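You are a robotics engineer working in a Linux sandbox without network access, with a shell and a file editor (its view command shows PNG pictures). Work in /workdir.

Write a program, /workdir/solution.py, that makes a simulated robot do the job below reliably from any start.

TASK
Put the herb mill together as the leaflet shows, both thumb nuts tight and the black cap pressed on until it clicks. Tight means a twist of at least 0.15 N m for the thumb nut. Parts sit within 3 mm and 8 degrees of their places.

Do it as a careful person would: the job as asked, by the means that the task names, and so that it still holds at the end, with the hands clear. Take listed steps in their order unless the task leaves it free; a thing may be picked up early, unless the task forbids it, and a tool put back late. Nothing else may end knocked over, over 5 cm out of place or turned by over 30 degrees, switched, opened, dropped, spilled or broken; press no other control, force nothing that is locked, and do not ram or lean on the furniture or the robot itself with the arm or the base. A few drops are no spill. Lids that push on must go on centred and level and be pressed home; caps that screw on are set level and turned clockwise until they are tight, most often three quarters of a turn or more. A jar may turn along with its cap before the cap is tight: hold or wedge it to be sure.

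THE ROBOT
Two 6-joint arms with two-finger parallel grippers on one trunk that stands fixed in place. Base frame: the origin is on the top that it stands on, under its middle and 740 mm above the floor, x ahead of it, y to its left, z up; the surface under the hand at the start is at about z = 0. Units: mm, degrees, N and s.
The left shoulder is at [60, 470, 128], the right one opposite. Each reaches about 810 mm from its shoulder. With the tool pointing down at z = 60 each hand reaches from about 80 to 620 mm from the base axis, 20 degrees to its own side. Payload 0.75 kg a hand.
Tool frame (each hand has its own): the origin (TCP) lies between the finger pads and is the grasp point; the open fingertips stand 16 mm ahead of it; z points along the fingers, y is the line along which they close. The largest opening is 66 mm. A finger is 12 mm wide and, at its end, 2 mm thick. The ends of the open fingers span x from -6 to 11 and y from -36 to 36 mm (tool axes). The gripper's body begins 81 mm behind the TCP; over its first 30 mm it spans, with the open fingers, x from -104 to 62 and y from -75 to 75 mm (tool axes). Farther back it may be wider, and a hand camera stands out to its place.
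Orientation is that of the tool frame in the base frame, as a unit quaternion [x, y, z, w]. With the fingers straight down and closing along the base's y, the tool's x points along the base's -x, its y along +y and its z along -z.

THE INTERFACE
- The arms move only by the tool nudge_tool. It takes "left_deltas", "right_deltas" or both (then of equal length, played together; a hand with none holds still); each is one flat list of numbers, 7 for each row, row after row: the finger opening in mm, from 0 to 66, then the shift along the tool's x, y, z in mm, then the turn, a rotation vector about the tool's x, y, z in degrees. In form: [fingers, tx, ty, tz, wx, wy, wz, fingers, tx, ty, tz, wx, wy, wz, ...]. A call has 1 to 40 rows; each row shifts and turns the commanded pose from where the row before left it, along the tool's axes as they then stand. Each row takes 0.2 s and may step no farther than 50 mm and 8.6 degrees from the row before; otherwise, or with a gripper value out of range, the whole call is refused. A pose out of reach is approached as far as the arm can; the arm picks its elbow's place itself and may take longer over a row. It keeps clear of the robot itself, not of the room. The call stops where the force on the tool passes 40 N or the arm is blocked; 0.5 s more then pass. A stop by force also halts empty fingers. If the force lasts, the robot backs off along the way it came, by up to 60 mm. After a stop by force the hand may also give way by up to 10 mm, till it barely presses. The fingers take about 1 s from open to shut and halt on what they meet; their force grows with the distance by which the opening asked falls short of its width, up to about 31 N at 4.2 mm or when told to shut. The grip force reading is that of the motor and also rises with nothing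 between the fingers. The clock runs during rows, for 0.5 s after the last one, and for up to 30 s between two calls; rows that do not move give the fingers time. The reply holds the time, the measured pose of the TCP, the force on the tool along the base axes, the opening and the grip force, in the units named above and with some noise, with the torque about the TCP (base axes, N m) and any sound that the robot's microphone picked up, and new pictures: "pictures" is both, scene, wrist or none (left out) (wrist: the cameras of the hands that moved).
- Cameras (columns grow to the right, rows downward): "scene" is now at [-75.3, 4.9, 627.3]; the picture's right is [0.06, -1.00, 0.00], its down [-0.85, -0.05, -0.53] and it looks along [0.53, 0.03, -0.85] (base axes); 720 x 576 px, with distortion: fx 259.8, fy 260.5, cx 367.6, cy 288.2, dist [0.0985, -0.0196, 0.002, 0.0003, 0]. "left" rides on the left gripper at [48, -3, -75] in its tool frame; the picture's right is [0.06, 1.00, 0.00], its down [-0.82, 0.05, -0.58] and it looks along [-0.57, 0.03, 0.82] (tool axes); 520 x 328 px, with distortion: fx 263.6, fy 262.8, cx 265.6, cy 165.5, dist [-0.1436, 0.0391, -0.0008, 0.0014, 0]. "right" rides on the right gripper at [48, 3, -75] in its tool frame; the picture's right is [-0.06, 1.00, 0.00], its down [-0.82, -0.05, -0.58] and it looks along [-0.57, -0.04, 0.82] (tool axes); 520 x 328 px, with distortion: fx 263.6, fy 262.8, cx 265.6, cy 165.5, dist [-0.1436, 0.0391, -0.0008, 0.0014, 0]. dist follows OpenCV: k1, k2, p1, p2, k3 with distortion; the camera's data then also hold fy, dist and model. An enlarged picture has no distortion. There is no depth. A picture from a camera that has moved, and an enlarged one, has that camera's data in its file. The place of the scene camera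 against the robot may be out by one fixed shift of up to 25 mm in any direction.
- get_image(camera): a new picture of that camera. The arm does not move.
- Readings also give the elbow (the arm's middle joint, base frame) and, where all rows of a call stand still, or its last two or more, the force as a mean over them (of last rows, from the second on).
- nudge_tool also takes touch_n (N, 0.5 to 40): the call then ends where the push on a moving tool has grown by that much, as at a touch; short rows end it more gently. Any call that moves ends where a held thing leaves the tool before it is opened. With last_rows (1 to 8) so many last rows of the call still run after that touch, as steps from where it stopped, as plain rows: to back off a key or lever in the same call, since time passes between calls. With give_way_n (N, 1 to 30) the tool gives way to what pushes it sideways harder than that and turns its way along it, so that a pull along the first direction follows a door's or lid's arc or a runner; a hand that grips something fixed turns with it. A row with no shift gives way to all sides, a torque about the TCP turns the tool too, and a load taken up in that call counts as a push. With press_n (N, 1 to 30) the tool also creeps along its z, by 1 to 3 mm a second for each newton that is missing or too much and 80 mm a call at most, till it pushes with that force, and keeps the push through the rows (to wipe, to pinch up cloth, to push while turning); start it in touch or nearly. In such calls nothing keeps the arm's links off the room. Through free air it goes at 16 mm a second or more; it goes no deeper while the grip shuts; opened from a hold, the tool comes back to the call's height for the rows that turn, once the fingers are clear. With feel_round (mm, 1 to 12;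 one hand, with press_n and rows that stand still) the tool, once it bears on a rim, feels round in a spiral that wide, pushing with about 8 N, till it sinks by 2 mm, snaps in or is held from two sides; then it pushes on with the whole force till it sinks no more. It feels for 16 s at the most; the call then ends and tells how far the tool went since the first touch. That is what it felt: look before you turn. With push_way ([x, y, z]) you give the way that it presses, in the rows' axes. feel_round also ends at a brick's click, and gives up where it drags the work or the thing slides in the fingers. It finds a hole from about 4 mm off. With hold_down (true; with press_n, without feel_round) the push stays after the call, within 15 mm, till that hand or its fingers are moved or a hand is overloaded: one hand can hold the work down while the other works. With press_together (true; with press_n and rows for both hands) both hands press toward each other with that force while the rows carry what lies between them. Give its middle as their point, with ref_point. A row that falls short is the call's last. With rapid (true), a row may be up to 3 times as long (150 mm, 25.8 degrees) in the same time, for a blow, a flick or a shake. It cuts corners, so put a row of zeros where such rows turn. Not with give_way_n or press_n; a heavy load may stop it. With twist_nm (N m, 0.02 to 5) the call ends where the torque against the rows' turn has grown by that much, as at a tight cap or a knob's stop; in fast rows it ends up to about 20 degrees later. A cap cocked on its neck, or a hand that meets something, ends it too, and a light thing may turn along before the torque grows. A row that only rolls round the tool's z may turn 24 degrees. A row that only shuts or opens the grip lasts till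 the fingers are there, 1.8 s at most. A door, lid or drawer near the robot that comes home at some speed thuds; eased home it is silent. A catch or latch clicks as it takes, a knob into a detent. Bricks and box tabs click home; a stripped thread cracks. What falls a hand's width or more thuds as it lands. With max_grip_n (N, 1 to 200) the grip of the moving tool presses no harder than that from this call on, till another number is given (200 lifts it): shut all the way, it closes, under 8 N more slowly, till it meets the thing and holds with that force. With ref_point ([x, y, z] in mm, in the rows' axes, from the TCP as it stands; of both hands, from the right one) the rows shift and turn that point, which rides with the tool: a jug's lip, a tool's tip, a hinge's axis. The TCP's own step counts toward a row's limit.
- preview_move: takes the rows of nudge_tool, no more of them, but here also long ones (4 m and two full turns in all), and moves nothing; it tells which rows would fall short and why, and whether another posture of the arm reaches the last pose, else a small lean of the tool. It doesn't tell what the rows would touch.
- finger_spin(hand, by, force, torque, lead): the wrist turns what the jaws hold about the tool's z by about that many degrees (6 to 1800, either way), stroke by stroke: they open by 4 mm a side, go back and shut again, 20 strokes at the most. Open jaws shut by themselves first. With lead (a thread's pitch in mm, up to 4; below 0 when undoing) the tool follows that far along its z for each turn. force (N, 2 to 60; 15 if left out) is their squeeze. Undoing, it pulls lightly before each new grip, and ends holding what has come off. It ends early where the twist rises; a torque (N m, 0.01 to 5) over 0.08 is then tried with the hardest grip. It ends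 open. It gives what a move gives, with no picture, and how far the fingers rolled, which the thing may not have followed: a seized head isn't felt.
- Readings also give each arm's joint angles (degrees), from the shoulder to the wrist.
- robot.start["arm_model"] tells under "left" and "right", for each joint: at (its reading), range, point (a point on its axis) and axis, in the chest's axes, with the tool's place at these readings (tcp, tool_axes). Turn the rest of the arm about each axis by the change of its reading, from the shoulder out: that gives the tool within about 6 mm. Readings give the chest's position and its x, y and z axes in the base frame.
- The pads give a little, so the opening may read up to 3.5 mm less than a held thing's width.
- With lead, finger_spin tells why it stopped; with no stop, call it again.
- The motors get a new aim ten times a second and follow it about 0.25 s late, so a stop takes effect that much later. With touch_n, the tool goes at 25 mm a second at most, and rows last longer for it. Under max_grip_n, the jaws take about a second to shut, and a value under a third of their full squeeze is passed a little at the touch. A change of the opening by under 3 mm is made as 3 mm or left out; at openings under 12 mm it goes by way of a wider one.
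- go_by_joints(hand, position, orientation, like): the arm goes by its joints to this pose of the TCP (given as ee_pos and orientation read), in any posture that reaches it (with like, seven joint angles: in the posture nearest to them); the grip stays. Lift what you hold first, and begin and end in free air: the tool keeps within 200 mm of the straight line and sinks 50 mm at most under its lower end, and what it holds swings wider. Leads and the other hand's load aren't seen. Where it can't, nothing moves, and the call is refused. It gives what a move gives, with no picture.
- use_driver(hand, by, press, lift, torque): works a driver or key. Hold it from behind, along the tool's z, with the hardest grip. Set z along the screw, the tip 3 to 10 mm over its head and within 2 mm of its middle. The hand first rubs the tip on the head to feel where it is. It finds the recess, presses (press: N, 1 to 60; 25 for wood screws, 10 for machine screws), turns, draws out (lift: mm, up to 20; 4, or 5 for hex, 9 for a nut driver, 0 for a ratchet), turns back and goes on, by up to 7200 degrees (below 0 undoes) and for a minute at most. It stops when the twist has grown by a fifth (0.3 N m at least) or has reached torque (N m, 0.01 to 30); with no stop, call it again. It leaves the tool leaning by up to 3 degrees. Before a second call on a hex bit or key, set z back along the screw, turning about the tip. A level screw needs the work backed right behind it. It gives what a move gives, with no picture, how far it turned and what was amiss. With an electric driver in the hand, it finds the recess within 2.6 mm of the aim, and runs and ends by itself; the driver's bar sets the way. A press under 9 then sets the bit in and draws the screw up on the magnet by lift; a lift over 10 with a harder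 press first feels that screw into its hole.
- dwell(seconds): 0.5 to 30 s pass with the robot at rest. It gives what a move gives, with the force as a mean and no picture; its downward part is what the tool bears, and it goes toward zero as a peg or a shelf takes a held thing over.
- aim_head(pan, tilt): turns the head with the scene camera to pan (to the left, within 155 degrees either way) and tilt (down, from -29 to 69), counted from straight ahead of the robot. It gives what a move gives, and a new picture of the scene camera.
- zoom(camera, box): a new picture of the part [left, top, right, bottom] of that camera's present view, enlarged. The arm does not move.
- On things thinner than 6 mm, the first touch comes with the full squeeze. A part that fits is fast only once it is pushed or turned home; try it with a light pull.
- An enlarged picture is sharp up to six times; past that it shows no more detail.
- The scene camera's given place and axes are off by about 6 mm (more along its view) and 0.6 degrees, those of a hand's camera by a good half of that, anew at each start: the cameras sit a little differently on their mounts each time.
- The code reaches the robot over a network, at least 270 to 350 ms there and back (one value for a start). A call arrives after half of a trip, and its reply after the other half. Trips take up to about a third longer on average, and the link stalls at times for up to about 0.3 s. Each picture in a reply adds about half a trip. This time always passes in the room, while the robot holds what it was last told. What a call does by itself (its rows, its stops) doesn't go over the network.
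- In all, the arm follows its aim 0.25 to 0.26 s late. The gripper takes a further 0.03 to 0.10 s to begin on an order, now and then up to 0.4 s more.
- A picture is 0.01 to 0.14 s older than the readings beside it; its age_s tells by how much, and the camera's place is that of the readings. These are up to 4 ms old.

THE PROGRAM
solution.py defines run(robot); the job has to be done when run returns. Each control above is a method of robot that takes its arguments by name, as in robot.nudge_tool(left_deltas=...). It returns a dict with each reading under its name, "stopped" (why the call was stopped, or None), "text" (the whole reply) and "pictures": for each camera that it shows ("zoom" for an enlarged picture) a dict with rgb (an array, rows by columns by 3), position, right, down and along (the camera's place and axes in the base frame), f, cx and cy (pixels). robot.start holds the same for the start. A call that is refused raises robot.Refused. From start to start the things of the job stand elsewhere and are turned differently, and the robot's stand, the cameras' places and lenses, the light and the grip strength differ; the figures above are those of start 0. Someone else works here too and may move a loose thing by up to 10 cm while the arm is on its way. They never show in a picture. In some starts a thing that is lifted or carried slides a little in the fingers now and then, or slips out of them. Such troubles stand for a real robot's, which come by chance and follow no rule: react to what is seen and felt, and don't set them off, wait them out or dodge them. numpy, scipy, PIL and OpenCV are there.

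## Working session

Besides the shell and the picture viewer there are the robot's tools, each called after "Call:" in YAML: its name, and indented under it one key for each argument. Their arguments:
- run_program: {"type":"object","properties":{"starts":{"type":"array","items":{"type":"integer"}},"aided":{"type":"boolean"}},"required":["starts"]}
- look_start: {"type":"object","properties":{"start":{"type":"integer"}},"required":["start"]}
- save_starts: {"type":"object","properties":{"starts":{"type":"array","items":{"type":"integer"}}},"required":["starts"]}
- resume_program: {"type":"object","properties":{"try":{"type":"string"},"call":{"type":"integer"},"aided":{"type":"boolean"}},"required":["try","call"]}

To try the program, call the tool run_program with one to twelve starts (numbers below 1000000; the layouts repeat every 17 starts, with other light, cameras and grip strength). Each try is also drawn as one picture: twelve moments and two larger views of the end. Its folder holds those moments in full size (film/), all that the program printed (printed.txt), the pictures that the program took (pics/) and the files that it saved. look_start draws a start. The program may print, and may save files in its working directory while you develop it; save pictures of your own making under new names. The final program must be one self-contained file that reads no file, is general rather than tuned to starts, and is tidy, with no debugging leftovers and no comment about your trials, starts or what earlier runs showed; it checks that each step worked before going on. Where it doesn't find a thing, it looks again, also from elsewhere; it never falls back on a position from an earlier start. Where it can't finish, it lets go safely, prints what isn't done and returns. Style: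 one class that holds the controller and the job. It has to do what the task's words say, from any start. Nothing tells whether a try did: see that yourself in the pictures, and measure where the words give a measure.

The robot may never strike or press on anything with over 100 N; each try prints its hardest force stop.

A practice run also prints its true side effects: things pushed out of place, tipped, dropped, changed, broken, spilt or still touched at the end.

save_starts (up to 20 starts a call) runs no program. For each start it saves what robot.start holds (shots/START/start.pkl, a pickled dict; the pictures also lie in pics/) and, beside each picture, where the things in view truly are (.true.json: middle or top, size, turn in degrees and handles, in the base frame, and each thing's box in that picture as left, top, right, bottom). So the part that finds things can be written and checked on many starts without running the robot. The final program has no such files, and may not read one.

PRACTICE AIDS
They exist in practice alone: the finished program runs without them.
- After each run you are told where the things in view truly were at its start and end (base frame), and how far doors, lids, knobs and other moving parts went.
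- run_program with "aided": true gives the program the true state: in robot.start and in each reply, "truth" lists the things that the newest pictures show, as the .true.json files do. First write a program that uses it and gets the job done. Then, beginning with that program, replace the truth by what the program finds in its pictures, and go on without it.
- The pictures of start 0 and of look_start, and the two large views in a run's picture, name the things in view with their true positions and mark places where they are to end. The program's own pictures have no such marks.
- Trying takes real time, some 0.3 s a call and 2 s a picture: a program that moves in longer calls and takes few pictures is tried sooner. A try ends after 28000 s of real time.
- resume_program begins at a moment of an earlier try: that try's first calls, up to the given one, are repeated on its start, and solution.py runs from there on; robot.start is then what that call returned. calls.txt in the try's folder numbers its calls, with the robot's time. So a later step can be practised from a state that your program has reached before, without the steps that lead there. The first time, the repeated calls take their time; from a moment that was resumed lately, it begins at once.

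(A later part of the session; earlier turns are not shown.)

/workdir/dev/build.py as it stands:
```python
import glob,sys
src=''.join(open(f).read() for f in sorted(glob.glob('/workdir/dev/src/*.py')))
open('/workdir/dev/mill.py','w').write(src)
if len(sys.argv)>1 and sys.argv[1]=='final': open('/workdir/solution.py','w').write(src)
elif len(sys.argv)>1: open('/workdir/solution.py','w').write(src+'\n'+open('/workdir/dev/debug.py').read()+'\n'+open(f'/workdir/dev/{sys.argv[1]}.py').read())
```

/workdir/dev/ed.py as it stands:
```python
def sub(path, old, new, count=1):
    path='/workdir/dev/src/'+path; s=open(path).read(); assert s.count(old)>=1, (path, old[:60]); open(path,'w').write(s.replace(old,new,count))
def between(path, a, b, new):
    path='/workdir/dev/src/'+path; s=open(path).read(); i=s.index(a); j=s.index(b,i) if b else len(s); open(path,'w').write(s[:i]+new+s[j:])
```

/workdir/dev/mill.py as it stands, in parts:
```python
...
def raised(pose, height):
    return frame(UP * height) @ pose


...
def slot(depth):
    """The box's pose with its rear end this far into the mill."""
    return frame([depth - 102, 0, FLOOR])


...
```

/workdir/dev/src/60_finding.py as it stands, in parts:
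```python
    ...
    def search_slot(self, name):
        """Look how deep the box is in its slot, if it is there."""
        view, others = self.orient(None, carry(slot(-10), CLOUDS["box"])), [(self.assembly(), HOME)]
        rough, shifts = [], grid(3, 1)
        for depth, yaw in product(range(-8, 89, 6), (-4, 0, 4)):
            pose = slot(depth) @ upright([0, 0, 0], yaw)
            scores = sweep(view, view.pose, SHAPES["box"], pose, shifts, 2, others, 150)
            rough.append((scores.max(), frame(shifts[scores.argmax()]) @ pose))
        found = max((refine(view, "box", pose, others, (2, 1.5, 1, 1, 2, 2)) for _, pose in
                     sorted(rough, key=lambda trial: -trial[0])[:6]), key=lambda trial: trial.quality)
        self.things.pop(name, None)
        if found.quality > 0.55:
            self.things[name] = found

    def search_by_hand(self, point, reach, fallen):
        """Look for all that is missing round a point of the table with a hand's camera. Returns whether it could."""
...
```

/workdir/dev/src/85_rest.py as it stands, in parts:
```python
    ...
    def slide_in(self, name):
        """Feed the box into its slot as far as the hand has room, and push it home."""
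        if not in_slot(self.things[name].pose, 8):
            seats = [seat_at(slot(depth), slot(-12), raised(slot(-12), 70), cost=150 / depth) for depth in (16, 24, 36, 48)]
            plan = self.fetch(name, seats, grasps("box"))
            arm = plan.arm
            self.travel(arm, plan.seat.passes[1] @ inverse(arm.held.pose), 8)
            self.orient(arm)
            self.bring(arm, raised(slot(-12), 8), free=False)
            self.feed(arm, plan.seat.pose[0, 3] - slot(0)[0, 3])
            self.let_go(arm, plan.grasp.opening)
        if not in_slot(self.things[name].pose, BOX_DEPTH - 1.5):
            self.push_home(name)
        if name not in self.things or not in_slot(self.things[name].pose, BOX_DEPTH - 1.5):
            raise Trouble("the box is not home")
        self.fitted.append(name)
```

```bash
cd /workdir/runs; for s in 5 14; do echo "=== L$s"; grep -n -A400 "checkpoint ready" 045_start$s/log.txt | cut -c1-260 | head -70; done
```

```text
=== L5
5:=== checkpoint ready call 48 clock 114.0 cpu 26
6-PLAN box left cost 6.1 lean 14 to [-66.   0.   7.] w 58 [array([ 64.,  -1., 132., -16.,  54., -59.]), array([63., 24., 95., 15., 69., 60.])]
7- #51 inspect box q 0.92/1.00 [-105.2  154.9   -2. ] t0.6 y-136.2 | true [-104.  156.    0.] t0 y-136
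8- #53 inspect box q 0.94/1.00 [-105.4  155.2   -0.3] t0.6 y-136.5 | true [-104.  156.    0.] t0 y-136
9- #54 settle t127 tool [-87.4 173.7  33.7] F [ 0.2 -0.1  1.8] Mz -0.06 w 66.0 lag [-0.2 -0.3  0.1 -0.5 -0.2  0.7]
10- #57 regard box q 0.93/0.99 [-105.6  157.3   25. ] t0.7 y-136.0 | true [-104.  158.   25.] t0 y-136
11- #57 regard box q 0.94/0.99 [-105.6  157.3   25. ] t0.7 y-136.0 | true [-104.  158.   25.] t0 y-136
12- #59 orient q 0.85 [-0.34 -0.58  0.18  0.03 -0.16 -0.14]
13- #60 bring t145 [-113.4    0.3   18.5] t0.2 y-0.1 F [1.9 1.4 9.1] Mz 0.00 w 57.1 lag [ 0.3 -0.1  0.   0.2 -0.5 -0.5]
14- #61 bring t147 [-111.9   -2.7   18. ] t0.8 y-0.4 F [-4.3  6.1  8.6] Mz 0.18 w 57.1 lag [-0.6  0.1 -0.5 -0.2 -0.6 -0.5]
15- #62 orient q 0.81 [ 0.18  0.72 -0.29 -0.07 -0.19  0.08]
16- #63 regard box q 0.86/0.99 [-111.3   -2.    18.1] t0.5 y-0.3 | true [-112.   -2.   20.] t0 y0
17- #63 regard box q 0.87/0.99 [-111.2   -2.    18.1] t0.5 y-0.4 | true [-112.   -2.   20.] t0 y0
18- #70 settle t158 [-110.6   -2.8   15.7] t0.9 y-0.1 F [-6.7  4.3 28.5] Mz 0.07 w 57.4 lag [-1.   2.   1.  -1.9 -1.4 -0.5]
19- #71 descend t160 [-109.4   -2.6    7.7] t0.7 y-0.2 F [-4.1  2.7 30.3] Mz 0.03 w 57.3 lag [-0.9  2.2  1.  -1.8 -0.8 -0.2]
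20- #73 push 1.2 tip [-135.5   -3.1   25.6] F [-7.1, 6.2, 22.6] q [67. 22. 98. 17. 68. 62.]
21- #74 push 1.2 tip [-130.4   -0.3   25.6] F [-2.9, -5.2, 13.2] q [66. 22. 98. 16. 68. 62.]
22- #75 push 1.0 tip [-130.4   -0.5   25.4] F [-8.1, 8.1, 23.1] q [66. 22. 98. 17. 69. 62.]
23- #76 push 2.2 tip [-130.2   -0.5   25.4] F [-7.9, -2.5, 14.9] q [66. 22. 98. 17. 68. 62.]
24- #77 push 3.4 tip [-130.1   -0.7   25.2] F [-14.3, 7.8, 23.4] q [66. 22. 98. 17. 68. 62.]
25- #78 push 4.6 tip [-130.    -0.8   25. ] F [-13.8, 0.1, 14.7] q [66. 22. 98. 17. 68. 62.]
26- #79 push 5.8 tip [-129.9   -0.9   25. ] F [-17.1, 3.6, 9.0] q [66. 22. 98. 17. 68. 62.]
27- #81 bring t174 [-99.2  -1.2   8.2] t1.9 y0.2 F [ 3.3 -5.7 12. ] Mz -0.12 w 57.1 lag [ 0.7  0.1  0.8 -0.5  0.1  0.7]
28- #82 bring t176 [-102.     5.5    7.7] t0.5 y-0.2 F [ 0.6 -1.5  3.7] Mz 0.06 w 57.1 lag [-0.1 -0.5  0.1  0.4 -0.1 -0.3]
29- #83 orient q 0.60 [ 1.31 -0.13 -1.76 -0.5   0.15  0.22]
30- #84 regard box q 0.34/0.99 [-101.4    4.6    7.7] t1.2 y0.1 | true [-105.    5.   19.] t1 y0
31- #84 regard box q 0.82/0.95 [-102.6    4.4   16.2] t0.6 y-0.2 | true [-105.    5.   19.] t1 y0
32-  #86 nudge_tool stopped in row 2 (left hand): the force on the tool passed its limit at 42 N (the readings are from after the stop); the commanded pose is now the measured one
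33-PRINT Attempt 1 to fit the box failed: the left arm was stopped: stopped in row 2 (left hand): the force on the tool passed its limit at 42 N (the readings are from after the stop); the commanded pose is now the measured one.
34-=== checkpoint trouble86 call 86 clock 180.1 cpu 29
35- #87 bring t182 [-102.     5.    15.8] t1.3 y1.5 F [ 6.2 -2.8  9.6] Mz -0.21 w 57.1 lag [ 1.6  0.4  0.9  0.1 -0.3  0.6]
36- #90 regard box q 0.44/1.00 [-151.8  124.    12.4] t1.0 y0.2 | true [-151.  124.    8.] t8 y0
37- #90 regard box q 0.79/1.00 [-153.   124.    13.3] t9.0 y-0.0 | true [-151.  124.    8.] t8 y0
38- #91 bring t191 [-153.8  121.2   -1.1] t0.7 y-0.8 F [ 0.9  4.3 17.8] Mz -0.08 w 57.1 lag [ 0.4  1.1  0.6 -0.1 -0.5  0.5]
39- #93 let_go t196 tool [-174.6  119.7   63. ] F [-0.1 -0.4 -2.6] Mz -0.04 w 66.0 lag [-0.3 -0.5 -0.3 -0.2  0.1  0.2]
40- #94 inspect box q 0.89/1.00 [-153.7  119.7   -1.8] t0.4 y-0.8 | true [-154.  119.    0.] t0 y-1
41- #96 let_go t201 tool [-168.7  119.   112. ] F [ 0.3 -0.1 -2.1] Mz -0.06 w 66.0 lag [-0.2 -0.2 -0.8 -0.2  0.5  0.6]
42-STOCK {'hopper': '[ 95.5 203.6   0. ] t0.0 y73.3', 'lid': '[-93.6 330.2   0. ] t0.1 y-0.0', 'spindle rest': '[  69.  -159.7    0. ] t0.1 y0.0', 'crank': '[-156.9  -82.7    0. ] t0.0 y179.6', 'ring': '[-132.3   10.3    0. ] t0.0 y0.0', 'spindle': '[125.5 -44
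43-=== checkpoint stock105 call 105 clock 209.1 cpu 33
44-PLAN box left cost 8.1 lean 14 to [-66.   0.   7.] w 58 [array([ 67.,   2., 129.,  17.,  57.,  60.]), array([63., 24., 95., 15., 69., 60.])]
45- #108 inspect box q 0.93/1.00 [-153.8  119.5   -1.7] t0.6 y-0.9 | true [-154.  119.    0.] t0 y-1
46- #110 inspect box q 0.89/1.00 [-153.4  119.3   -0.1] t0.4 y-0.9 | true [-154.  119.    0.] t0 y-1
47- #112 settle t230 tool [-178.4  120.    35. ] F [ 0.4 -2.7 -1.4] Mz 0.09 w 66.0 lag [-0.2 -1.  -0.6 -0.2  0.1  0.1]
48- #115 regard box q 0.86/1.00 [-153.3  119.8   25.8] t0.6 y-0.8 | true [-153.  119.   26.] t0 y-1
49- #115 regard box q 0.87/1.00 [-153.3  119.8   25.8] t0.6 y-0.8 | true [-153.  119.   26.] t0 y-1
50- #117 orient q 0.80 [-0.37 -0.48  0.39  0.02 -0.16 -0.1 ]
51- #118 bring t244 [-115.4    0.4   18.3] t0.2 y0.1 F [ 1.3  0.9 13.4] Mz -0.04 w 57.1 lag [ 0.3  0.2 -0.1  0.2 -0.6 -0.6]
52- #119 bring t246 [-112.3   -2.4   18.5] t1.3 y0.3 F [-4.6  4.3  8.7] Mz 0.18 w 57.1 lag [-0.9  0.5 -1.  -0.3 -0.1 -0.7]
53- #120 orient q 0.87 [ 0.28  0.64 -0.41 -0.01 -0.12 -0.04]
54- #121 regard box q 0.89/1.00 [-111.7   -1.7   18.3] t1.1 y0.3 | true [-112.   -2.   19.] t1 y0
55- #121 regard box q 0.89/1.00 [-111.7   -1.7   18.3] t1.1 y0.3 | true [-112.   -2.   19.] t1 y0
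56- #128 settle t256 [-110.5   -3.5   17. ] t1.2 y0.1 F [-5.   0.9 29.6] Mz 0.06 w 57.3 lag [-1.3  2.5  0.9 -2.  -0.3 -0.1]
57- #129 descend t259 [-109.9   -2.7   10.9] t1.0 y0.2 F [-4.3 -1.6 29.4] Mz 0.09 w 57.3 lag [-1.3  2.9  1.  -1.9 -0.1 -0.2]
58- #131 push 1.2 tip [-130.8    1.6   30.7] F [-3.1, -4.1, 14.4] q [67. 20. 99. 15. 67. 64.]
59- #132 push 0.8 tip [-130.1    1.1   30.6] F [-8.3, 8.0, 24.1] q [66. 21. 98. 16. 69. 62.]
60- #133 push 2.0 tip [-129.5    1.    30.6] F [-8.6, -0.7, 22.1] q [66. 21. 98. 16. 68. 62.]
61- #134 push 3.2 tip [-129.3    0.7   29.8] F [-14.2, 10.7, 25.2] q [67. 21. 98. 16. 69. 62.]
62- #135 push 4.4 tip [-129.     0.7   29.8] F [-13.9, -1.9, 11.5] q [66. 21. 98. 16. 69. 62.]
63- #136 push 5.6 tip [-128.9    0.7   29.7] F [-16.2, 0.5, 11.5] q [66. 21. 98. 16. 68. 62.]
64- #137 push 6.8 tip [-126.3    0.4   26.2] F [-18.0, 10.1, 23.0] q [66. 22. 98. 16. 68. 62.]
65- #138 push 6.8 tip [-125.9    0.3   26.2] F [-18.8, -1.6, 4.5] q [66. 22. 98. 16. 68. 62.]
66- #140 bring t274 [-98.5   3.2   7.5] t1.7 y0.5 F [ 5.5 -7.5  9. ] Mz -0.08 w 57.1 lag [ 0.9 -0.   0.6 -0.1  0.3  0.2]
67- #141 bring t276 [-105.1    6.4    7.1] t0.9 y-0.8 F [-1.2  2.8 -0.4] Mz 0.05 w 57.1 lag [ 0.1 -0.5 -0.6  0.4 -0.1 -0.3]
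68- #142 orient q 0.65 [ 0.51  0.08 -0.48 -0.13 -0.11  0.09]
69- #143 regard box q 0.49/1.00 [-103.9    6.9    8. ] t1.7 y-0.6 | true [-110.    5.   19.] t1 y-1
70- #143 regard box q 0.81/1.00 [-108.5    6.2   17.7] t1.3 y-0.8 | true [-110.    5.   19.] t1 y-1
71- #150 settle t287 [-107.2    0.8   11.9] t0.7 y-0.6 F [ 0.3 -4.4 14.7] Mz 0.12 w 57.4 lag [ 0.1  0.5  0.7 -0.9 -0.7 -0.4]
72- #151 descend t289 [-107.1    0.5   11.4] t0.5 y-0.8 F [-1.3  4.8 36.4] Mz -0.03 w 57.4 lag [ 0.1  3.   1.1 -0.9 -1.1 -0.2]
73- #154 push 1.2 tip [-131.4    0.6   19.3] F [-10.5, 8.1, 27.7] q [ 67.  21. 100.  16.  66.  63.]
74- #155 push 2.4 tip [-125.     1.3   19.6] F [-5.6, -3.5, 18.4] q [ 66.  21. 100.  15.  65.  63.]
=== L14
5:=== checkpoint ready call 48 clock 112.5 cpu 26
6-PLAN box left cost 14.7 lean 21 to [-78.   0.   7.] w 8.2 [array([  72.,   38.,   71.,   19.,   78., -115.]), array([ 69.,   8., 119.,  12.,  33., -30.])]
7- #51 inspect box q 0.95/0.92 [-151.4 -121.7   -1.2] t0.1 y-91.6 | true [-149. -123.    0.] t0 y-92
8- #53 inspect box q 0.95/0.80 [-151.7 -121.9    0.2] t0.5 y-91.5 | true [-149. -123.    0.] t0 y-92
9- #57 settle t131 tool [-146.3  -90.3   45.6] F [ 0.4 -0.6 -1.1] Mz -0.07 w 20.2 lag [-0.2 -1.3 -0.3  0.4 -0.1  0. ]
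10- #60 regard box q 0.86/0.72 [-151.  -123.5   24.9] t0.4 y-91.2 | true [-148. -125.   25.] t0 y-91
11- #60 regard box q 0.86/0.72 [-151.  -123.5   24.9] t0.4 y-91.2 | true [-148. -125.   25.] t0 y-91
12- #62 orient q 0.69 [ 0.24  0.02 -0.5  -0.01 -0.08  0.02]
13- #63 bring t146 [-114.1   -4.1   22.4] t1.1 y-0.0 F [-1.1  3.  13.8] Mz -0.01 w 7.0 lag [ 0.2  0.5  0.3  0.1 -0.2 -0.2]
14- #64 bring t148 [-114.3   -5.3   22. ] t1.6 y-0.3 F [-5.4  6.5 16.7] Mz 0.07 w 7.0 lag [-1.1  1.   0.2 -0.1 -0.4 -0.5]
15- #65 orient q 0.44 [ 0.57 -0.73 -0.19  0.03  0.04 -0.06]
16- #66 regard box q 0.77/0.73 [-114.3   -5.3   19.6] t1.5 y-0.6 | true [-113.   -5.   20.] t1 y0
17- #66 regard box q 0.89/0.72 [-113.7   -4.3   18.8] t0.2 y0.1 | true [-113.   -5.   20.] t1 y0
18- #73 settle t157 [-110.9   -4.3   15.2] t1.1 y-0.1 F [-6.7 -3.3 24.8] Mz -0.06 w 7.0 lag [-2.4  2.   1.5 -1.7  0.9  0.6]
19- #74 descend t160 [-108.4   -0.5    8.5] t0.7 y0.3 F [-7.5 -0.6 27.4] Mz -0.07 w 7.0 lag [-2.2  2.4  1.5 -0.8  0.9 -0.3]
20- #77 push 1.2 tip [-134.1    2.    43.5] F [-13.5, 10.9, 24.8] q [ 71.   5. 121.  15.  34. -30.]
21- #78 push 2.4 tip [-134.1    2.    43.5] F [-15.7, 9.3, 27.2] q [ 71.   5. 121.  15.  34. -30.]
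22- #79 push 3.6 tip [-134.1    1.9   43.5] F [-18.5, 10.5, 24.7] q [ 71.   5. 121.  15.  34. -30.]
23- #80 push 4.8 tip [-134.     1.9   43.4] F [-21.4, 12.2, 27.0] q [ 71.   5. 121.  14.  34. -29.]
24- #81 push 6.0 tip [-134.     1.8   43.4] F [-21.4, 8.5, 28.8] q [ 71.   5. 121.  15.  34. -30.]
25- #83 bring t172 [-102.9    4.8    9. ] t0.6 y0.3 F [ 1.5 -3.2 11.3] Mz 0.02 w 7.0 lag [ 0.4  0.1  1.1 -0.9  0.3  0.9]
26- #84 bring t173 [-103.7    7.4    8.8] t0.9 y-0.1 F [ 1.  -1.9  3.3] Mz -0.01 w 7.0 lag [-0.1 -0.5  0.1  0.3  0.5 -0.2]
27- #85 orient q 0.43 [ 0.85 -0.81 -0.8   0.03  0.09 -0.01]
28- #86 regard box q 0.31/0.72 [-103.6    7.4    8.4] t0.4 y-0.1 | true [-103.    5.   20.] t0 y0
29- #86 regard box q 0.90/0.55 [-103.2    4.5   18.4] t0.7 y0.3 | true [-103.    5.   20.] t0 y0
30-  #88 nudge_tool stopped in row 2 (left hand): the force on the tool passed its limit at 44 N (the readings are from after the stop); the commanded pose is now the measured one
31-PRINT Attempt 1 to fit the box failed: the left arm was stopped: stopped in row 2 (left hand): the force on the tool passed its limit at 44 N (the readings are from after the stop); the commanded pose is now the measured one.
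32-=== checkpoint trouble88 call 88 clock 177.2 cpu 28
33- #89 bring t179 [-104.6    9.3   18.2] t0.4 y1.2 F [ 4.1 -4.7  6.7] Mz 0.06 w 7.0 lag [ 0.9  0.5  1.1 -0.2  0.5  0.3]
34- #94 let_go t203 tool [-118.    70.9  117.8] F [ 0.1 -1.1 -2.9] Mz -0.02 w 19.8 lag [-0.3 -0.6 -0.8 -0.4  0.5  0.2]
35- #103 FOUND spindle by head q 0.82/1.00 [-200.1  170.9   16.6] t96.8 y176.4 | true [-143.  167.  -17.] t97 y90
36- #103 FOUND box by head q 0.81/0.73 [-315.6  371.6   29. ] t90.3 y-90.9 | true [-113.   62.    0.] t21 y5
37-STOCK {'hopper': '[121.7 306.8   0. ] t0.0 y-0.5', 'lid': '[-56.2 188.3   0. ] t0.1 y-0.0', 'spindle rest': '[  69.2 -160.     0. ] t0.1 y-0.1', 'crank': '[ -20.  -319.2    0. ] t0.1 y126.2', 'ring': '[-132.4    6.7    0. ] t0.0 y0.0', 'collar': '[  69.9 -2
38-=== checkpoint stock201 call 201 clock 533.0 cpu 135
39-PRINT Attempt 2 to fit the box failed: no hand can bring the box to its place.
40-=== checkpoint trouble201 call 201 clock 533.0 cpu 157
41- #208 FOUND spindle by head q 0.82/1.00 [-200.1  170.9   16.6] t96.8 y176.4 | true [-143.  167.  -17.] t97 y90
42-STOCK {'hopper': '[121.7 306.8   0. ] t0.0 y-0.5', 'lid': '[-56.2 188.3   0. ] t0.1 y-0.0', 'spindle rest': '[  69.2 -160.     0. ] t0.1 y-0.1', 'crank': '[ -20.  -319.2    0. ] t0.1 y126.2', 'ring': '[-132.4    6.7    0. ] t0.0 y0.0', 'collar': '[  69.9 -2
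43-=== checkpoint stock306 call 306 clock 865.3 cpu 232
44-PRINT Attempt 3 to fit the box failed: no hand can bring the box to its place.
45-=== checkpoint trouble306 call 306 clock 865.3 cpu 253
46-STOCK {'hopper': '[121.7 306.8   0. ] t0.0 y-0.5', 'lid': '[-56.2 188.3   0. ] t0.1 y-0.0', 'spindle rest': '[  69.2 -160.     0. ] t0.1 y-0.1', 'crank': '[ -20.  -319.3    0. ] t0.1 y126.2', 'ring': '[-132.4    6.7    0. ] t0.0 y0.0', 'collar': '[  69.9 -2
47-=== checkpoint stock408 call 408 clock 1174.7 cpu 315
48-PRINT Attempt 4 to fit the box failed: no hand can bring the box to its place.
49-PRINT Giving up: it was not possible to fit the box.
50-PRINT Not done: spindle, ring, hopper, first nut, second nut, lid, collar, crank, cap, box.
51-END [('mill box', [187.0, 142.0, 28.0], -85.0, 21), ('burr spindle', [157.0, 247.0, 10.0], 90.0, 97), ('burr ring', [168.0, 87.0, 10.0], -8.0, 0), ('mill hopper', [422.0, 387.0, 24.0], 0.0, 0), ('hopper lid', [244.0, 268.0, 8.0], 165.0, 0), ('setting collar
```

```bash
cd /workdir/runs; for s in 6 11 ; do echo "=== L$s"; grep -n -A400 "checkpoint ready" 045_start$s/log.txt | cut -c1-200 | head -75; done
```

```text
=== L6
5:=== checkpoint ready call 48 clock 111.2 cpu 26
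6-PLAN box left cost 6.7 lean 14 to [-66.   0.   7.] w 58 [array([ 38., -13., 146.,  18.,  53.,  58.]), array([63., 23., 95., 15., 68., 59.])]
7- #51 inspect box q 0.21/0.99 [-102.5  234.2    1. ] t0.2 y38.8 | true [-159.  258.    0.] t0 y39
8-PRINT Attempt 1 to fit the box failed: the box is not where it was.
9-=== checkpoint trouble51 call 51 clock 118.6 cpu 28
10- #54 orient q 0.86 [ 0.2  -0.07 -0.05 -0.01  0.01  0.01]
11- #54 search_slot box q 0.48/0.33 [-14.2  -2.8   6.9] t1.1 y-2.5 | true [-159.  258.    0.] t0 y39
12- #54 search_slot box q 0.55/0.28 [-10.8   0.3   7.1] t2.4 y1.1 | true [-159.  258.    0.] t0 y39
13- #54 search_slot box q 0.44/0.29 [-14.1   1.8   6.8] t1.5 y4.0 | true [-159.  258.    0.] t0 y39
14- #54 search_slot box q 0.38/0.32 [-17.1   1.6   7. ] t1.2 y4.8 | true [-159.  258.    0.] t0 y39
15- #54 search_slot box q 0.37/0.54 [-45.   -0.5   7.1] t0.9 y4.9 | true [-159.  258.    0.] t0 y39
16- #54 search_slot box q 0.36/0.51 [-39.    0.1   7.1] t0.3 y5.2 | true [-159.  258.    0.] t0 y39
17-STOCK {'hopper': '[117.3 356.1   0. ] t0.1 y19.4', 'lid': '[-68.4 380.1   0. ] t0.2 y-0.0', 'spindle rest': '[  69.  -159.5    0. ] t0.1 y89.8', 'crank': '[-148.4 -311.2    0. ] t0.0 y-8.9', 'ring'
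18-=== checkpoint stock60 call 60 clock 127.0 cpu 33
19-=== checkpoint box call 60 clock 127.0 cpu 33
20-PRINT Not done: spindle, ring, hopper, first nut, second nut, lid, collar, crank, cap.
21-END [('mill box', [141.0, 338.0, 19.0], -51.0, 0), ('burr spindle', [407.0, 56.0, 58.0], -104.0, 0), ('burr ring', [175.0, 15.0, 10.0], 176.0, 0), ('mill hopper', [418.0, 437.0, 24.0], -160.0, 0), 
=== L11
5:=== checkpoint ready call 48 clock 118.2 cpu 27
6-PLAN box left cost 10.8 lean 35 to [-90. 182.   0.] w 8.2 [array([ 69.,   8., 127.,  23.,  73.,  28.]), array([ 48.,  20., 107.,  24.,  79.,  34.])]
7- #51 inspect box q 0.90/0.73 [-217.6  235.2   -3.3] t0.3 y66.0 | true [-219.  233.    0.] t0 y66
8- #53 inspect box q 0.89/0.66 [-217.6  235.4    0. ] t0.1 y66.2 | true [-219.  233.    0.] t0 y66
9- #54 settle t138 tool [-224.3  203.4   44.8] F [ 0.9 -1.1  2.4] Mz 0.01 w 20.4 lag [ 0.1 -0.2  0.3  0.3 -0.3 -0.4]
10- #57 regard box q 0.84/0.57 [-218.7  233.7   24.9] t0.2 y66.1 | true [-220.  231.   25.] t0 y66
11- #57 regard box q 0.84/0.57 [-218.7  233.7   24.9] t0.3 y66.1 | true [-220.  231.   25.] t0 y66
12- #59 regard box q 0.83/0.57 [-88.4 179.7  25.8] t0.4 y90.0 | true [-90. 178.  29.] t0 y90
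13- #59 regard box q 0.71/0.57 [-92.1 179.6  24.7] t6.0 y90.0 | true [-90. 178.  29.] t0 y90
14- #60 bring t150 [-89.5 182.1  -3.1] t0.4 y90.0 F [0.4 0.4 4.4] Mz -0.03 w 7.0 lag [-0.4 -0.3  0.3  0.6 -0.1 -0.5]
15- #62 let_go t154 tool [-57.  150.   75.1] F [-0.8  1.4 -1.9] Mz -0.01 w 19.9 lag [-0.3 -1.9 -0.3 -0.  -0.1  0.8]
16- #63 inspect box q 0.90/0.75 [-89.7 180.8  -3.2] t0.2 y89.7 | true [-91. 179.   0.] t0 y90
17-PLAN box left cost 7.7 lean 14 to [-66.   0.   7.] w 58 [array([ 59.,   1., 132.,  10.,  35., -43.]), array([  67.,   32.,   81.,   12.,   72., -121.])]
18- #66 inspect box q 0.94/0.61 [-90.6 179.6  -0.5] t0.2 y89.6 | true [-91. 179.   0.] t0 y90
19- #68 inspect box q 0.90/0.60 [-90.6 179.2  -0.3] t0.4 y89.6 | true [-91. 179.   0.] t0 y90
20- #69 settle t167 tool [-90.7 152.8  33.3] F [1.  0.6 1.7] Mz 0.03 w 66.0 lag [ 0.7 -0.1 -0.1 -0.3  0.   0.3]
21- #72 regard box q 0.89/0.60 [-91.6 179.4  24.1] t0.5 y89.6 | true [-92. 179.  25.] t0 y89
22- #72 regard box q 0.90/0.60 [-91.6 179.4  24.1] t0.5 y89.5 | true [-92. 179.  25.] t0 y89
23- #74 orient q 0.00 [0. 0. 0. 0. 0. 0.]
24- #75 bring t183 [-113.5    0.8   13.8] t0.5 y-0.1 F [-0.1 -0.8  1.4] Mz 0.03 w 57.4 lag [-0.2 -0.3 -0.3  0.5  0.1 -0.4]
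25- #76 bring t184 [-111.6   -1.7   12.9] t0.7 y-0.0 F [-2.1  5.2  2.7] Mz 0.08 w 57.4 lag [-0.5 -0.4 -0.8  0.1  0.  -0.5]
26- #77 orient q 0.00 [-2.97 -4.01 -3.61  0.    0.    0.  ]
27- #78 regard box q 0.90/0.60 [-111.7   -1.5   12.9] t0.8 y-0.1 | true [-109.   -4.   14.] t1 y0
28- #78 regard box q 0.91/0.60 [-111.7   -1.4   12.8] t0.9 y-0.2 | true [-109.   -4.   14.] t1 y0
29- #85 settle t195 [-110.    -0.8   12.3] t0.9 y0.4 F [-2.7  2.9  8.7] Mz 0.14 w 57.4 lag [-0.2  0.3 -0.3 -1.1 -0.2 -0.1]
30- #86 descend t198 [-109.6   -1.7   11.5] t0.8 y0.0 F [-0.8  2.7 16.9] Mz 0.05 w 57.4 lag [-0.3  0.9  0.2 -0.9 -0.4  0. ]
31- #88 push 1.2 tip [-138.6   -1.4   29.5] F [-5.4, -2.2, 11.1] q [  71.   29.   86.   13.   70. -117.]
32- #89 push 2.4 tip [-135.4   -0.8   29. ] F [-7.6, 1.4, 12.2] q [  71.   29.   85.   13.   70. -118.]
33- #90 push 2.4 tip [-135.2   -0.8   28.9] F [-8.7, 6.3, 8.3] q [  71.   29.   85.   13.   71. -118.]
34- #91 push 3.6 tip [-135.1   -0.6   29.2] F [-8.0, -4.0, 3.6] q [  71.   29.   86.   13.   70. -118.]
35- #92 push 4.8 tip [-134.9   -0.6   29. ] F [-13.8, 7.7, 9.7] q [  71.   29.   85.   13.   70. -118.]
36- #93 push 6.0 tip [-134.6   -0.5   29. ] F [-12.5, 1.6, 14.1] q [  71.   29.   85.   13.   70. -118.]
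37- #95 bring t209 [-104.9   -0.5   12.1] t1.2 y-0.2 F [ 3.7 -5.7  1.9] Mz -0.07 w 57.4 lag [ 0.6 -1.2  0.1 -0.3  0.3  0.8]
38- #96 bring t211 [-104.7    4.8   11.3] t0.1 y0.3 F [ 0.  -3.1  3.4] Mz 0.06 w 57.4 lag [-0.3 -0.6  0.   0.2  0.4 -0.4]
39- #97 orient q 0.00 [-4.69 -3.03 -4.84  0.    0.    0.  ]
40- #98 regard box q 0.87/0.60 [-106.6    4.6   10.8] t2.5 y-0.1 | true [-103.    2.    8.] t4 y0
41- #98 regard box q 0.93/0.60 [-106.4    5.1   11. ] t3.8 y-0.4 | true [-103.    2.    8.] t4 y0
42- #105 settle t221 [-107.3    2.    12.4] t1.6 y1.2 F [ 1.3  2.1 11.5] Mz 0.01 w 57.4 lag [ 0.6  0.5 -0.2  0.3  0.2  0.2]
43- #106 descend t224 [-108.     1.6   11.3] t1.9 y1.3 F [ 1.6  2.3 17.4] Mz -0.05 w 57.6 lag [ 0.6  1.1  0.2 -0.  -0.2  0.2]
44- #108 push 1.2 tip [-137.8    1.1   28.7] F [-3.6, -0.1, 10.7] q [  72.   27.   89.   11.   66. -115.]
45- #109 push 2.4 tip [-134.2    0.6   28.1] F [-4.7, 2.7, 11.1] q [  72.   27.   89.   11.   66. -115.]
46- #110 push 2.4 tip [-133.4    0.8   28.3] F [-6.2, 3.2, 11.0] q [  72.   27.   89.   11.   66. -116.]
47- #111 push 3.6 tip [-120.7    2.5   22.4] F [-1.8, -5.7, 4.6] q [  71.   28.   89.   10.   65. -117.]
48- #112 push 2.7 tip [-113.2    2.2   22.2] F [-2.4, 0.0, 1.8] q [  70.   28.   88.   11.   66. -118.]
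49- #113 push 2.3 tip [-106.4    2.8   21.7] F [-3.3, 1.2, 1.4] q [  69.   29.   87.   10.   67. -118.]
50- #114 push 1.9 tip [-100.5    2.8   25.3] F [-3.1, -0.3, -3.9] q [  68.   29.   86.   10.   67. -119.]
51- #115 push 1.7 tip [-96.1   2.8  21.8] F [-3.6, 3.1, 2.8] q [  68.   29.   86.   10.   67. -120.]
52- #118 let_go t241 tool [-84.4   7.5  70.6] F [ 0.4 -0.1 -3.1] Mz -0.04 w 66.0 lag [-0.4 -1.9 -0.8 -0.   0.1  0.6]
53- #121 orient q 0.84 [ 0.38 -0.09 -0.24 -0.05 -0.07 -0.08]
54- #121 push_home box q 0.95/0.49 [-64.3   1.5   6.1] t0.5 y-0.6 | true [-64.   1.   8.] t0 y0
55- #123 settle t256 tool [-128.2    6.1   38.5] F [ 1.1 -2.9 -2. ] Mz -0.03 w 0.0 lag [-0.1 -1.4 -0.5  0.  -0.2  0.2]
56- #132 push 1.2 tip [-73.3  -0.2  22.3] F [-11.1, 8.3, 6.9] q [ 69.  19. 105.   3.  36. -12.]
57- #133 push 2.4 tip [-73.3  -0.2  22.3] F [-11.4, 7.8, 3.3] q [ 69.  19. 105.   3.  36. -13.]
58- #134 push 3.6 tip [-73.3  -0.1  22.2] F [-14.0, 7.2, 5.9] q [ 69.  19. 105.   3.  36. -12.]
59- #135 push 4.8 tip [-73.3  -0.1  22.3] F [-15.6, 6.3, -0.4] q [ 69.  19. 105.   3.  36. -12.]
60- #136 push 6.0 tip [-73.3  -0.3  22.4] F [-19.8, 8.1, 4.4] q [ 69.  19. 105.   3.  36. -13.]
61- #141 orient q 0.87 [ 0.03 -0.13  0.01  0.    0.01  0.02]
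62- #141 search_slot box q 0.88/0.34 [-15.8   0.6   7. ] t0.6 y-0.2 | true [-16.   1.   8.] t0 y0
63- #141 search_slot box q 0.75/0.33 [-15.2   2.2   7. ] t0.9 y2.4 | true [-16.   1.   8.] t0 y0
64- #141 search_slot box q 0.89/0.34 [-15.8  -0.    7. ] t0.8 y-0.9 | true [-16.   1.   8.] t0 y0
65- #141 search_slot box q 0.85/0.33 [-15.9   1.4   7.2] t1.0 y0.6 | true [-16.   1.   8.] t0 y0
66- #141 search_slot box q 0.88/0.34 [-16.    0.6   7.2] t0.7 y-0.2 | true [-16.   1.   8.] t0 y0
67- #141 search_slot box q 0.88/0.34 [-16.   -0.    7.2] t0.8 y-0.9 | true [-16.   1.   8.] t0 y0
68-PRINT Attempt 1 to fit the box failed: the box is not home.
69-=== checkpoint trouble141 call 141 clock 284.6 cpu 41
70- #142 orient q 0.88 [-0.01 -0.13 -0.03  0.01  0.    0.01]
71- #142 search_slot box q 0.87/0.34 [-15.8   0.6   7. ] t0.6 y-0.2 | true [-16.   1.   8.] t0 y0
72- #142 search_slot box q 0.70/0.33 [-15.1   2.3   7. ] t0.8 y2.5 | true [-16.   1.   8.] t0 y0
73- #142 search_slot box q 0.88/0.34 [-15.8  -0.    7. ] t0.8 y-0.9 | true [-16.   1.   8.] t0 y0
74- #142 search_slot box q 0.84/0.33 [-15.9   1.4   7.1] t1.0 y0.6 | true [-16.   1.   8.] t0 y0
75- #142 search_slot box q 0.87/0.34 [-15.9   0.5   7.2] t0.7 y-0.2 | true [-16.   1.   8.] t0 y0
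76- #142 search_slot box q 0.88/0.34 [-16.   -0.    7.2] t0.8 y-0.9 | true [-16.   1.   8.] t0 y0
77-STOCK {'hopper': '[ 80.1 206.5   0. ] t0.0 y114.5', 'lid': '[-145.9   20.7    0. ] t0.1 y-0.0', 'spindle rest': '[  69.1 -159.8    0. ] t0.1 y89.8', 'crank': '[-207.  -305.6    0. ] t0.0 y13.7', 'r
78-=== checkpoint stock148 call 148 clock 284.6 cpu 46
79- #151 orient q 0.83 [ 1.17 -0.61 -1.11 -0.16 -0.13  0.08]
```

```bash
cd /workdir/runs; for s in 1 13 16; do echo "=== L$s"; grep -h "search_slot\|PRINT\|push_home" 045_start$s/log.txt | cut -c1-140 | head -12; done; echo; grep -n -A400 "checkpoint ready" 045_start0/log.txt | cut -c1-220 | head -40
```

```text
=== L1
 #93 push_home box q 0.90/0.61 [-67.7  -0.3   6.2] t0.6 y0.3 | true [-67.   0.   8.] t0 y0
 #114 search_slot box q 0.68/0.32 [-13.8   1.1   6.7] t0.6 y2.6 | true [-14.  -1.   8.] t0 y0
 #114 search_slot box q 0.82/0.33 [-13.7  -0.8   6.9] t0.2 y0.1 | true [-14.  -1.   8.] t0 y0
 #114 search_slot box q 0.63/0.34 [-13.3  -2.4   7.1] t0.2 y-2.4 | true [-14.  -1.   8.] t0 y0
 #114 search_slot box q 0.52/0.32 [-15.8   1.6   7.2] t0.3 y3.9 | true [-14.  -1.   8.] t0 y0
 #114 search_slot box q 0.49/0.40 [-22.9  -1.    7. ] t0.7 y0.5 | true [-14.  -1.   8.] t0 y0
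 #114 search_slot box q 0.56/0.33 [-17.1  -1.1   6.9] t0.4 y0.3 | true [-14.  -1.   8.] t0 y0
PRINT Not done: spindle, ring, hopper, first nut, second nut, lid, collar, crank, cap.
=== L13
PRINT Attempt 1 to fit the box failed: the box is not where it was.
 #54 search_slot box q 0.42/0.27 [-11.3  -0.    7.2] t0.1 y0.4 | true [-295.  181.    0.] t0 y-135
 #54 search_slot box q 0.41/0.28 [-11.7   2.6   6.9] t0.4 y4.5 | true [-295.  181.    0.] t0 y-135
 #54 search_slot box q 0.45/0.30 [-11.1  -2.9   7. ] t0.4 y-3.5 | true [-295.  181.    0.] t0 y-135
 #54 search_slot box q 0.44/0.54 [-43.8  -0.1   6.9] t0.1 y5.0 | true [-295.  181.    0.] t0 y-135
 #54 search_slot box q 0.45/0.52 [-42.   -0.3   6.9] t1.4 y3.6 | true [-295.  181.    0.] t0 y-135
 #54 search_slot box q 0.41/0.52 [-42.9  -1.    6.9] t0.7 y0.2 | true [-295.  181.    0.] t0 y-135
 #106 push_home box q 0.93/0.45 [-53.6  -0.9   7. ] t0.2 y-0.1 | true [-54.  -1.   8.] t0 y0
 #127 search_slot box q 0.72/0.31 [-12.5   0.9   7.2] t1.6 y-0.5 | true [-15.   0.   8.] t0 y-1
 #127 search_slot box q 0.82/0.34 [-14.4  -0.4   7.1] t0.6 y-1.8 | true [-15.   0.   8.] t0 y-1
 #127 search_slot box q 0.64/0.33 [-12.5   3.2   7.1] t0.8 y2.9 | true [-15.   0.   8.] t0 y-1
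 #127 search_slot box q 0.70/0.34 [-15.6   2.6   7.3] t0.8 y2.1 | true [-15.   0.   8.] t0 y-1
=== L16
 #83 push_home box q 0.72/0.17 [-55.2   1.4   7.6] t1.0 y-0.1 | true [-55.   1.   8.] t0 y0
 #103 search_slot box q 0.80/0.33 [-14.1  -0.6   6.9] t1.0 y0.3 | true [-14.  -1.   8.] t0 y0
 #103 search_slot box q 0.81/0.32 [-13.9   0.5   6.8] t1.2 y1.7 | true [-14.  -1.   8.] t0 y0
 #103 search_slot box q 0.79/0.32 [-14.   -1.7   6.9] t1.2 y-1.1 | true [-14.  -1.   8.] t0 y0
 #103 search_slot box q 0.68/0.33 [-15.1   1.3   7.3] t0.7 y3.2 | true [-14.  -1.   8.] t0 y0
 #103 search_slot box q 0.52/0.41 [-22.2  -0.6   7.2] t0.7 y0.2 | true [-14.  -1.   8.] t0 y0
 #103 search_slot box q 0.62/0.34 [-15.4  -2.4   7.2] t0.8 y-2.5 | true [-14.  -1.   8.] t0 y0
PRINT Not done: spindle, ring, hopper, first nut, second nut, lid, collar, crank, cap.

5:=== checkpoint ready call 55 clock 131.3 cpu 28
6-PLAN box left cost 7.7 lean 7 to [-54.   0.   7.] w 8.2 [array([  61.,    4.,  122.,    2.,   60., -160.]), array([ 64.,  26.,  87.,   3.,  60., -25.])]
7- #60 inspect box q 0.89/0.90 [-169.7  154.    -1.3] t0.1 y-131.6 | true [-167.  153.    0.] t0 y-132
8- #62 inspect box q 0.92/0.80 [-170.2  154.3    0. ] t0.3 y-131.7 | true [-167.  153.    0.] t0 y-132
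9- #64 settle t160 tool [-148.6  176.4   46.4] F [ 1.1 -2.8 -1.8] Mz 0.05 w 20.3 lag [ 0.1 -1.4 -0.2 -0.  -0.1  0.3]
10- #67 regard box q 0.92/0.71 [-170.8  154.8   24.3] t0.4 y-131.8 | true [-168.  153.   24.] t0 y-132
11- #67 regard box q 0.92/0.71 [-170.8  154.8   24.3] t0.4 y-131.8 | true [-168.  153.   24.] t0 y-132
12-  #68 nudge_tool stopped in row 19 (left hand): the held thing left the tool; the commanded pose is now the measured one
13-PRINT Attempt 1 to fit the box failed: the box slipped out of the fingers.
14-=== checkpoint trouble68 call 68 clock 170.9 cpu 33
15- #71 orient q 0.88 [ 0.15 -0.02  0.04  0.    0.01 -0.  ]
16- #71 search_slot box q 0.50/0.27 [-10.8  -0.8   7.2] t0.5 y0.1 | true [-231.   54.   -1.] t179 y68
17- #71 search_slot box q 0.43/0.28 [-10.8  -2.5   7.1] t0.7 y-2.5 | true [-231.   54.   -1.] t179 y68
18- #71 search_slot box q 0.42/0.25 [-12.6   1.2   6.9] t0.8 y4.0 | true [-231.   54.   -1.] t179 y68
19- #71 search_slot box q 0.42/0.54 [-44.3   0.5   6.9] t0.2 y4.6 | true [-231.   54.   -1.] t179 y68
20- #71 search_slot box q 0.44/0.55 [-43.1  -0.8   7.1] t0.4 y0.1 | true [-231.   54.   -1.] t179 y68
21- #71 search_slot box q 0.42/0.53 [-42.    0.5   6.8] t0.9 y3.7 | true [-231.   54.   -1.] t179 y68
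22- #77 FOUND box by head q 0.97/1.00 [-230.9   54.2   38. ] t179.9 y-112.2 | true [-231.   54.   -1.] t179 y68
23- #80 FOUND box by hand q 0.97/1.00 [-232.2   53.1   38. ] t179.7 y-112.2 | true [-231.   54.   -1.] t179 y68
24- #99 FOUND spindle by hand q 0.87/0.64 [-140.5    9.8   16.6] t96.7 y32.4 | true [-189.  -21.  -17.] t97 y-55
25-STOCK {'hopper': '[ 77.2 266.8   0. ] t0.0 y131.0', 'lid': '[-82.  365.1   0. ] t0.1 y-0.0', 'spindle rest': '[  68.9 -159.7    0. ] t0.1 y-0.2', 'crank': '[-134.  -276.8    0. ] t0.0 y105.4', 'ring': '[-125.1  -93.4 
26-=== checkpoint stock99 call 99 clock 286.3 cpu 83
27-PRINT Attempt 2 to fit the box failed: no hand can bring the box to its place.
28-=== checkpoint trouble99 call 99 clock 286.3 cpu 108
29- #125 FOUND spindle by hand q 0.87/0.65 [-140.2    9.6   16.6] t96.7 y32.4 | true [-189.  -21.  -17.] t97 y-55
30-STOCK {'hopper': '[ 77.2 266.8   0. ] t0.1 y131.1', 'lid': '[-82.  365.1   0. ] t0.2 y-0.0', 'spindle rest': '[  68.9 -159.7    0. ] t0.1 y-0.2', 'crank': '[-134.  -276.8    0. ] t0.0 y105.4', 'ring': '[-125.1  -93.4 
31-=== checkpoint stock125 call 125 clock 389.7 cpu 130
32-PRINT Attempt 3 to fit the box failed: no hand can bring the box to its place.
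33-=== checkpoint trouble125 call 125 clock 389.7 cpu 157
34- #151 FOUND spindle by hand q 0.90/0.65 [-140.4    9.8   16.6] t96.9 y32.6 | true [-189.  -21.  -17.] t97 y-55
35-STOCK {'hopper': '[ 77.2 266.8   0. ] t0.1 y131.1', 'lid': '[-82.  365.1   0. ] t0.3 y-0.0', 'spindle rest': '[  68.9 -159.7    0. ] t0.1 y-0.2', 'crank': '[-134.  -276.8    0. ] t0.1 y105.4', 'ring': '[-125.2  -93.4 
36-=== checkpoint stock151 call 151 clock 491.4 cpu 175
37-PRINT Attempt 4 to fit the box failed: no hand can bring the box to its place.
38-PRINT Giving up: it was not possible to fit the box.
39-PRINT Not done: spindle, ring, hopper, first nut, second nut, lid, collar, crank, cap, box.
40-END [('mill box', [119.0, 84.0, 19.0], -22.0, 179), ('burr spindle', [161.0, 9.0, 10.0], -55.0, 97), ('burr ring', [225.0, -64.0, 10.0], 167.0, 0), ('mill hopper', [428.0, 297.0, 24.0], 131.0, 0), ('hopper lid', [269.
```

```bash
cd /workdir/dev; python3 - <<'E'
from ed import *
sub('60_finding.py','''        if found.quality > 0.55:
            self.things[name] = found

    def search_by_hand''','''        if found.quality > 0.68:
            self.things[name] = found

    def search_by_hand''')
sub('85_rest.py','raised(slot(-12), 70)','raised(slot(-12), 30)')
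E
python3 build.py x9
```

```text
(no output)
```

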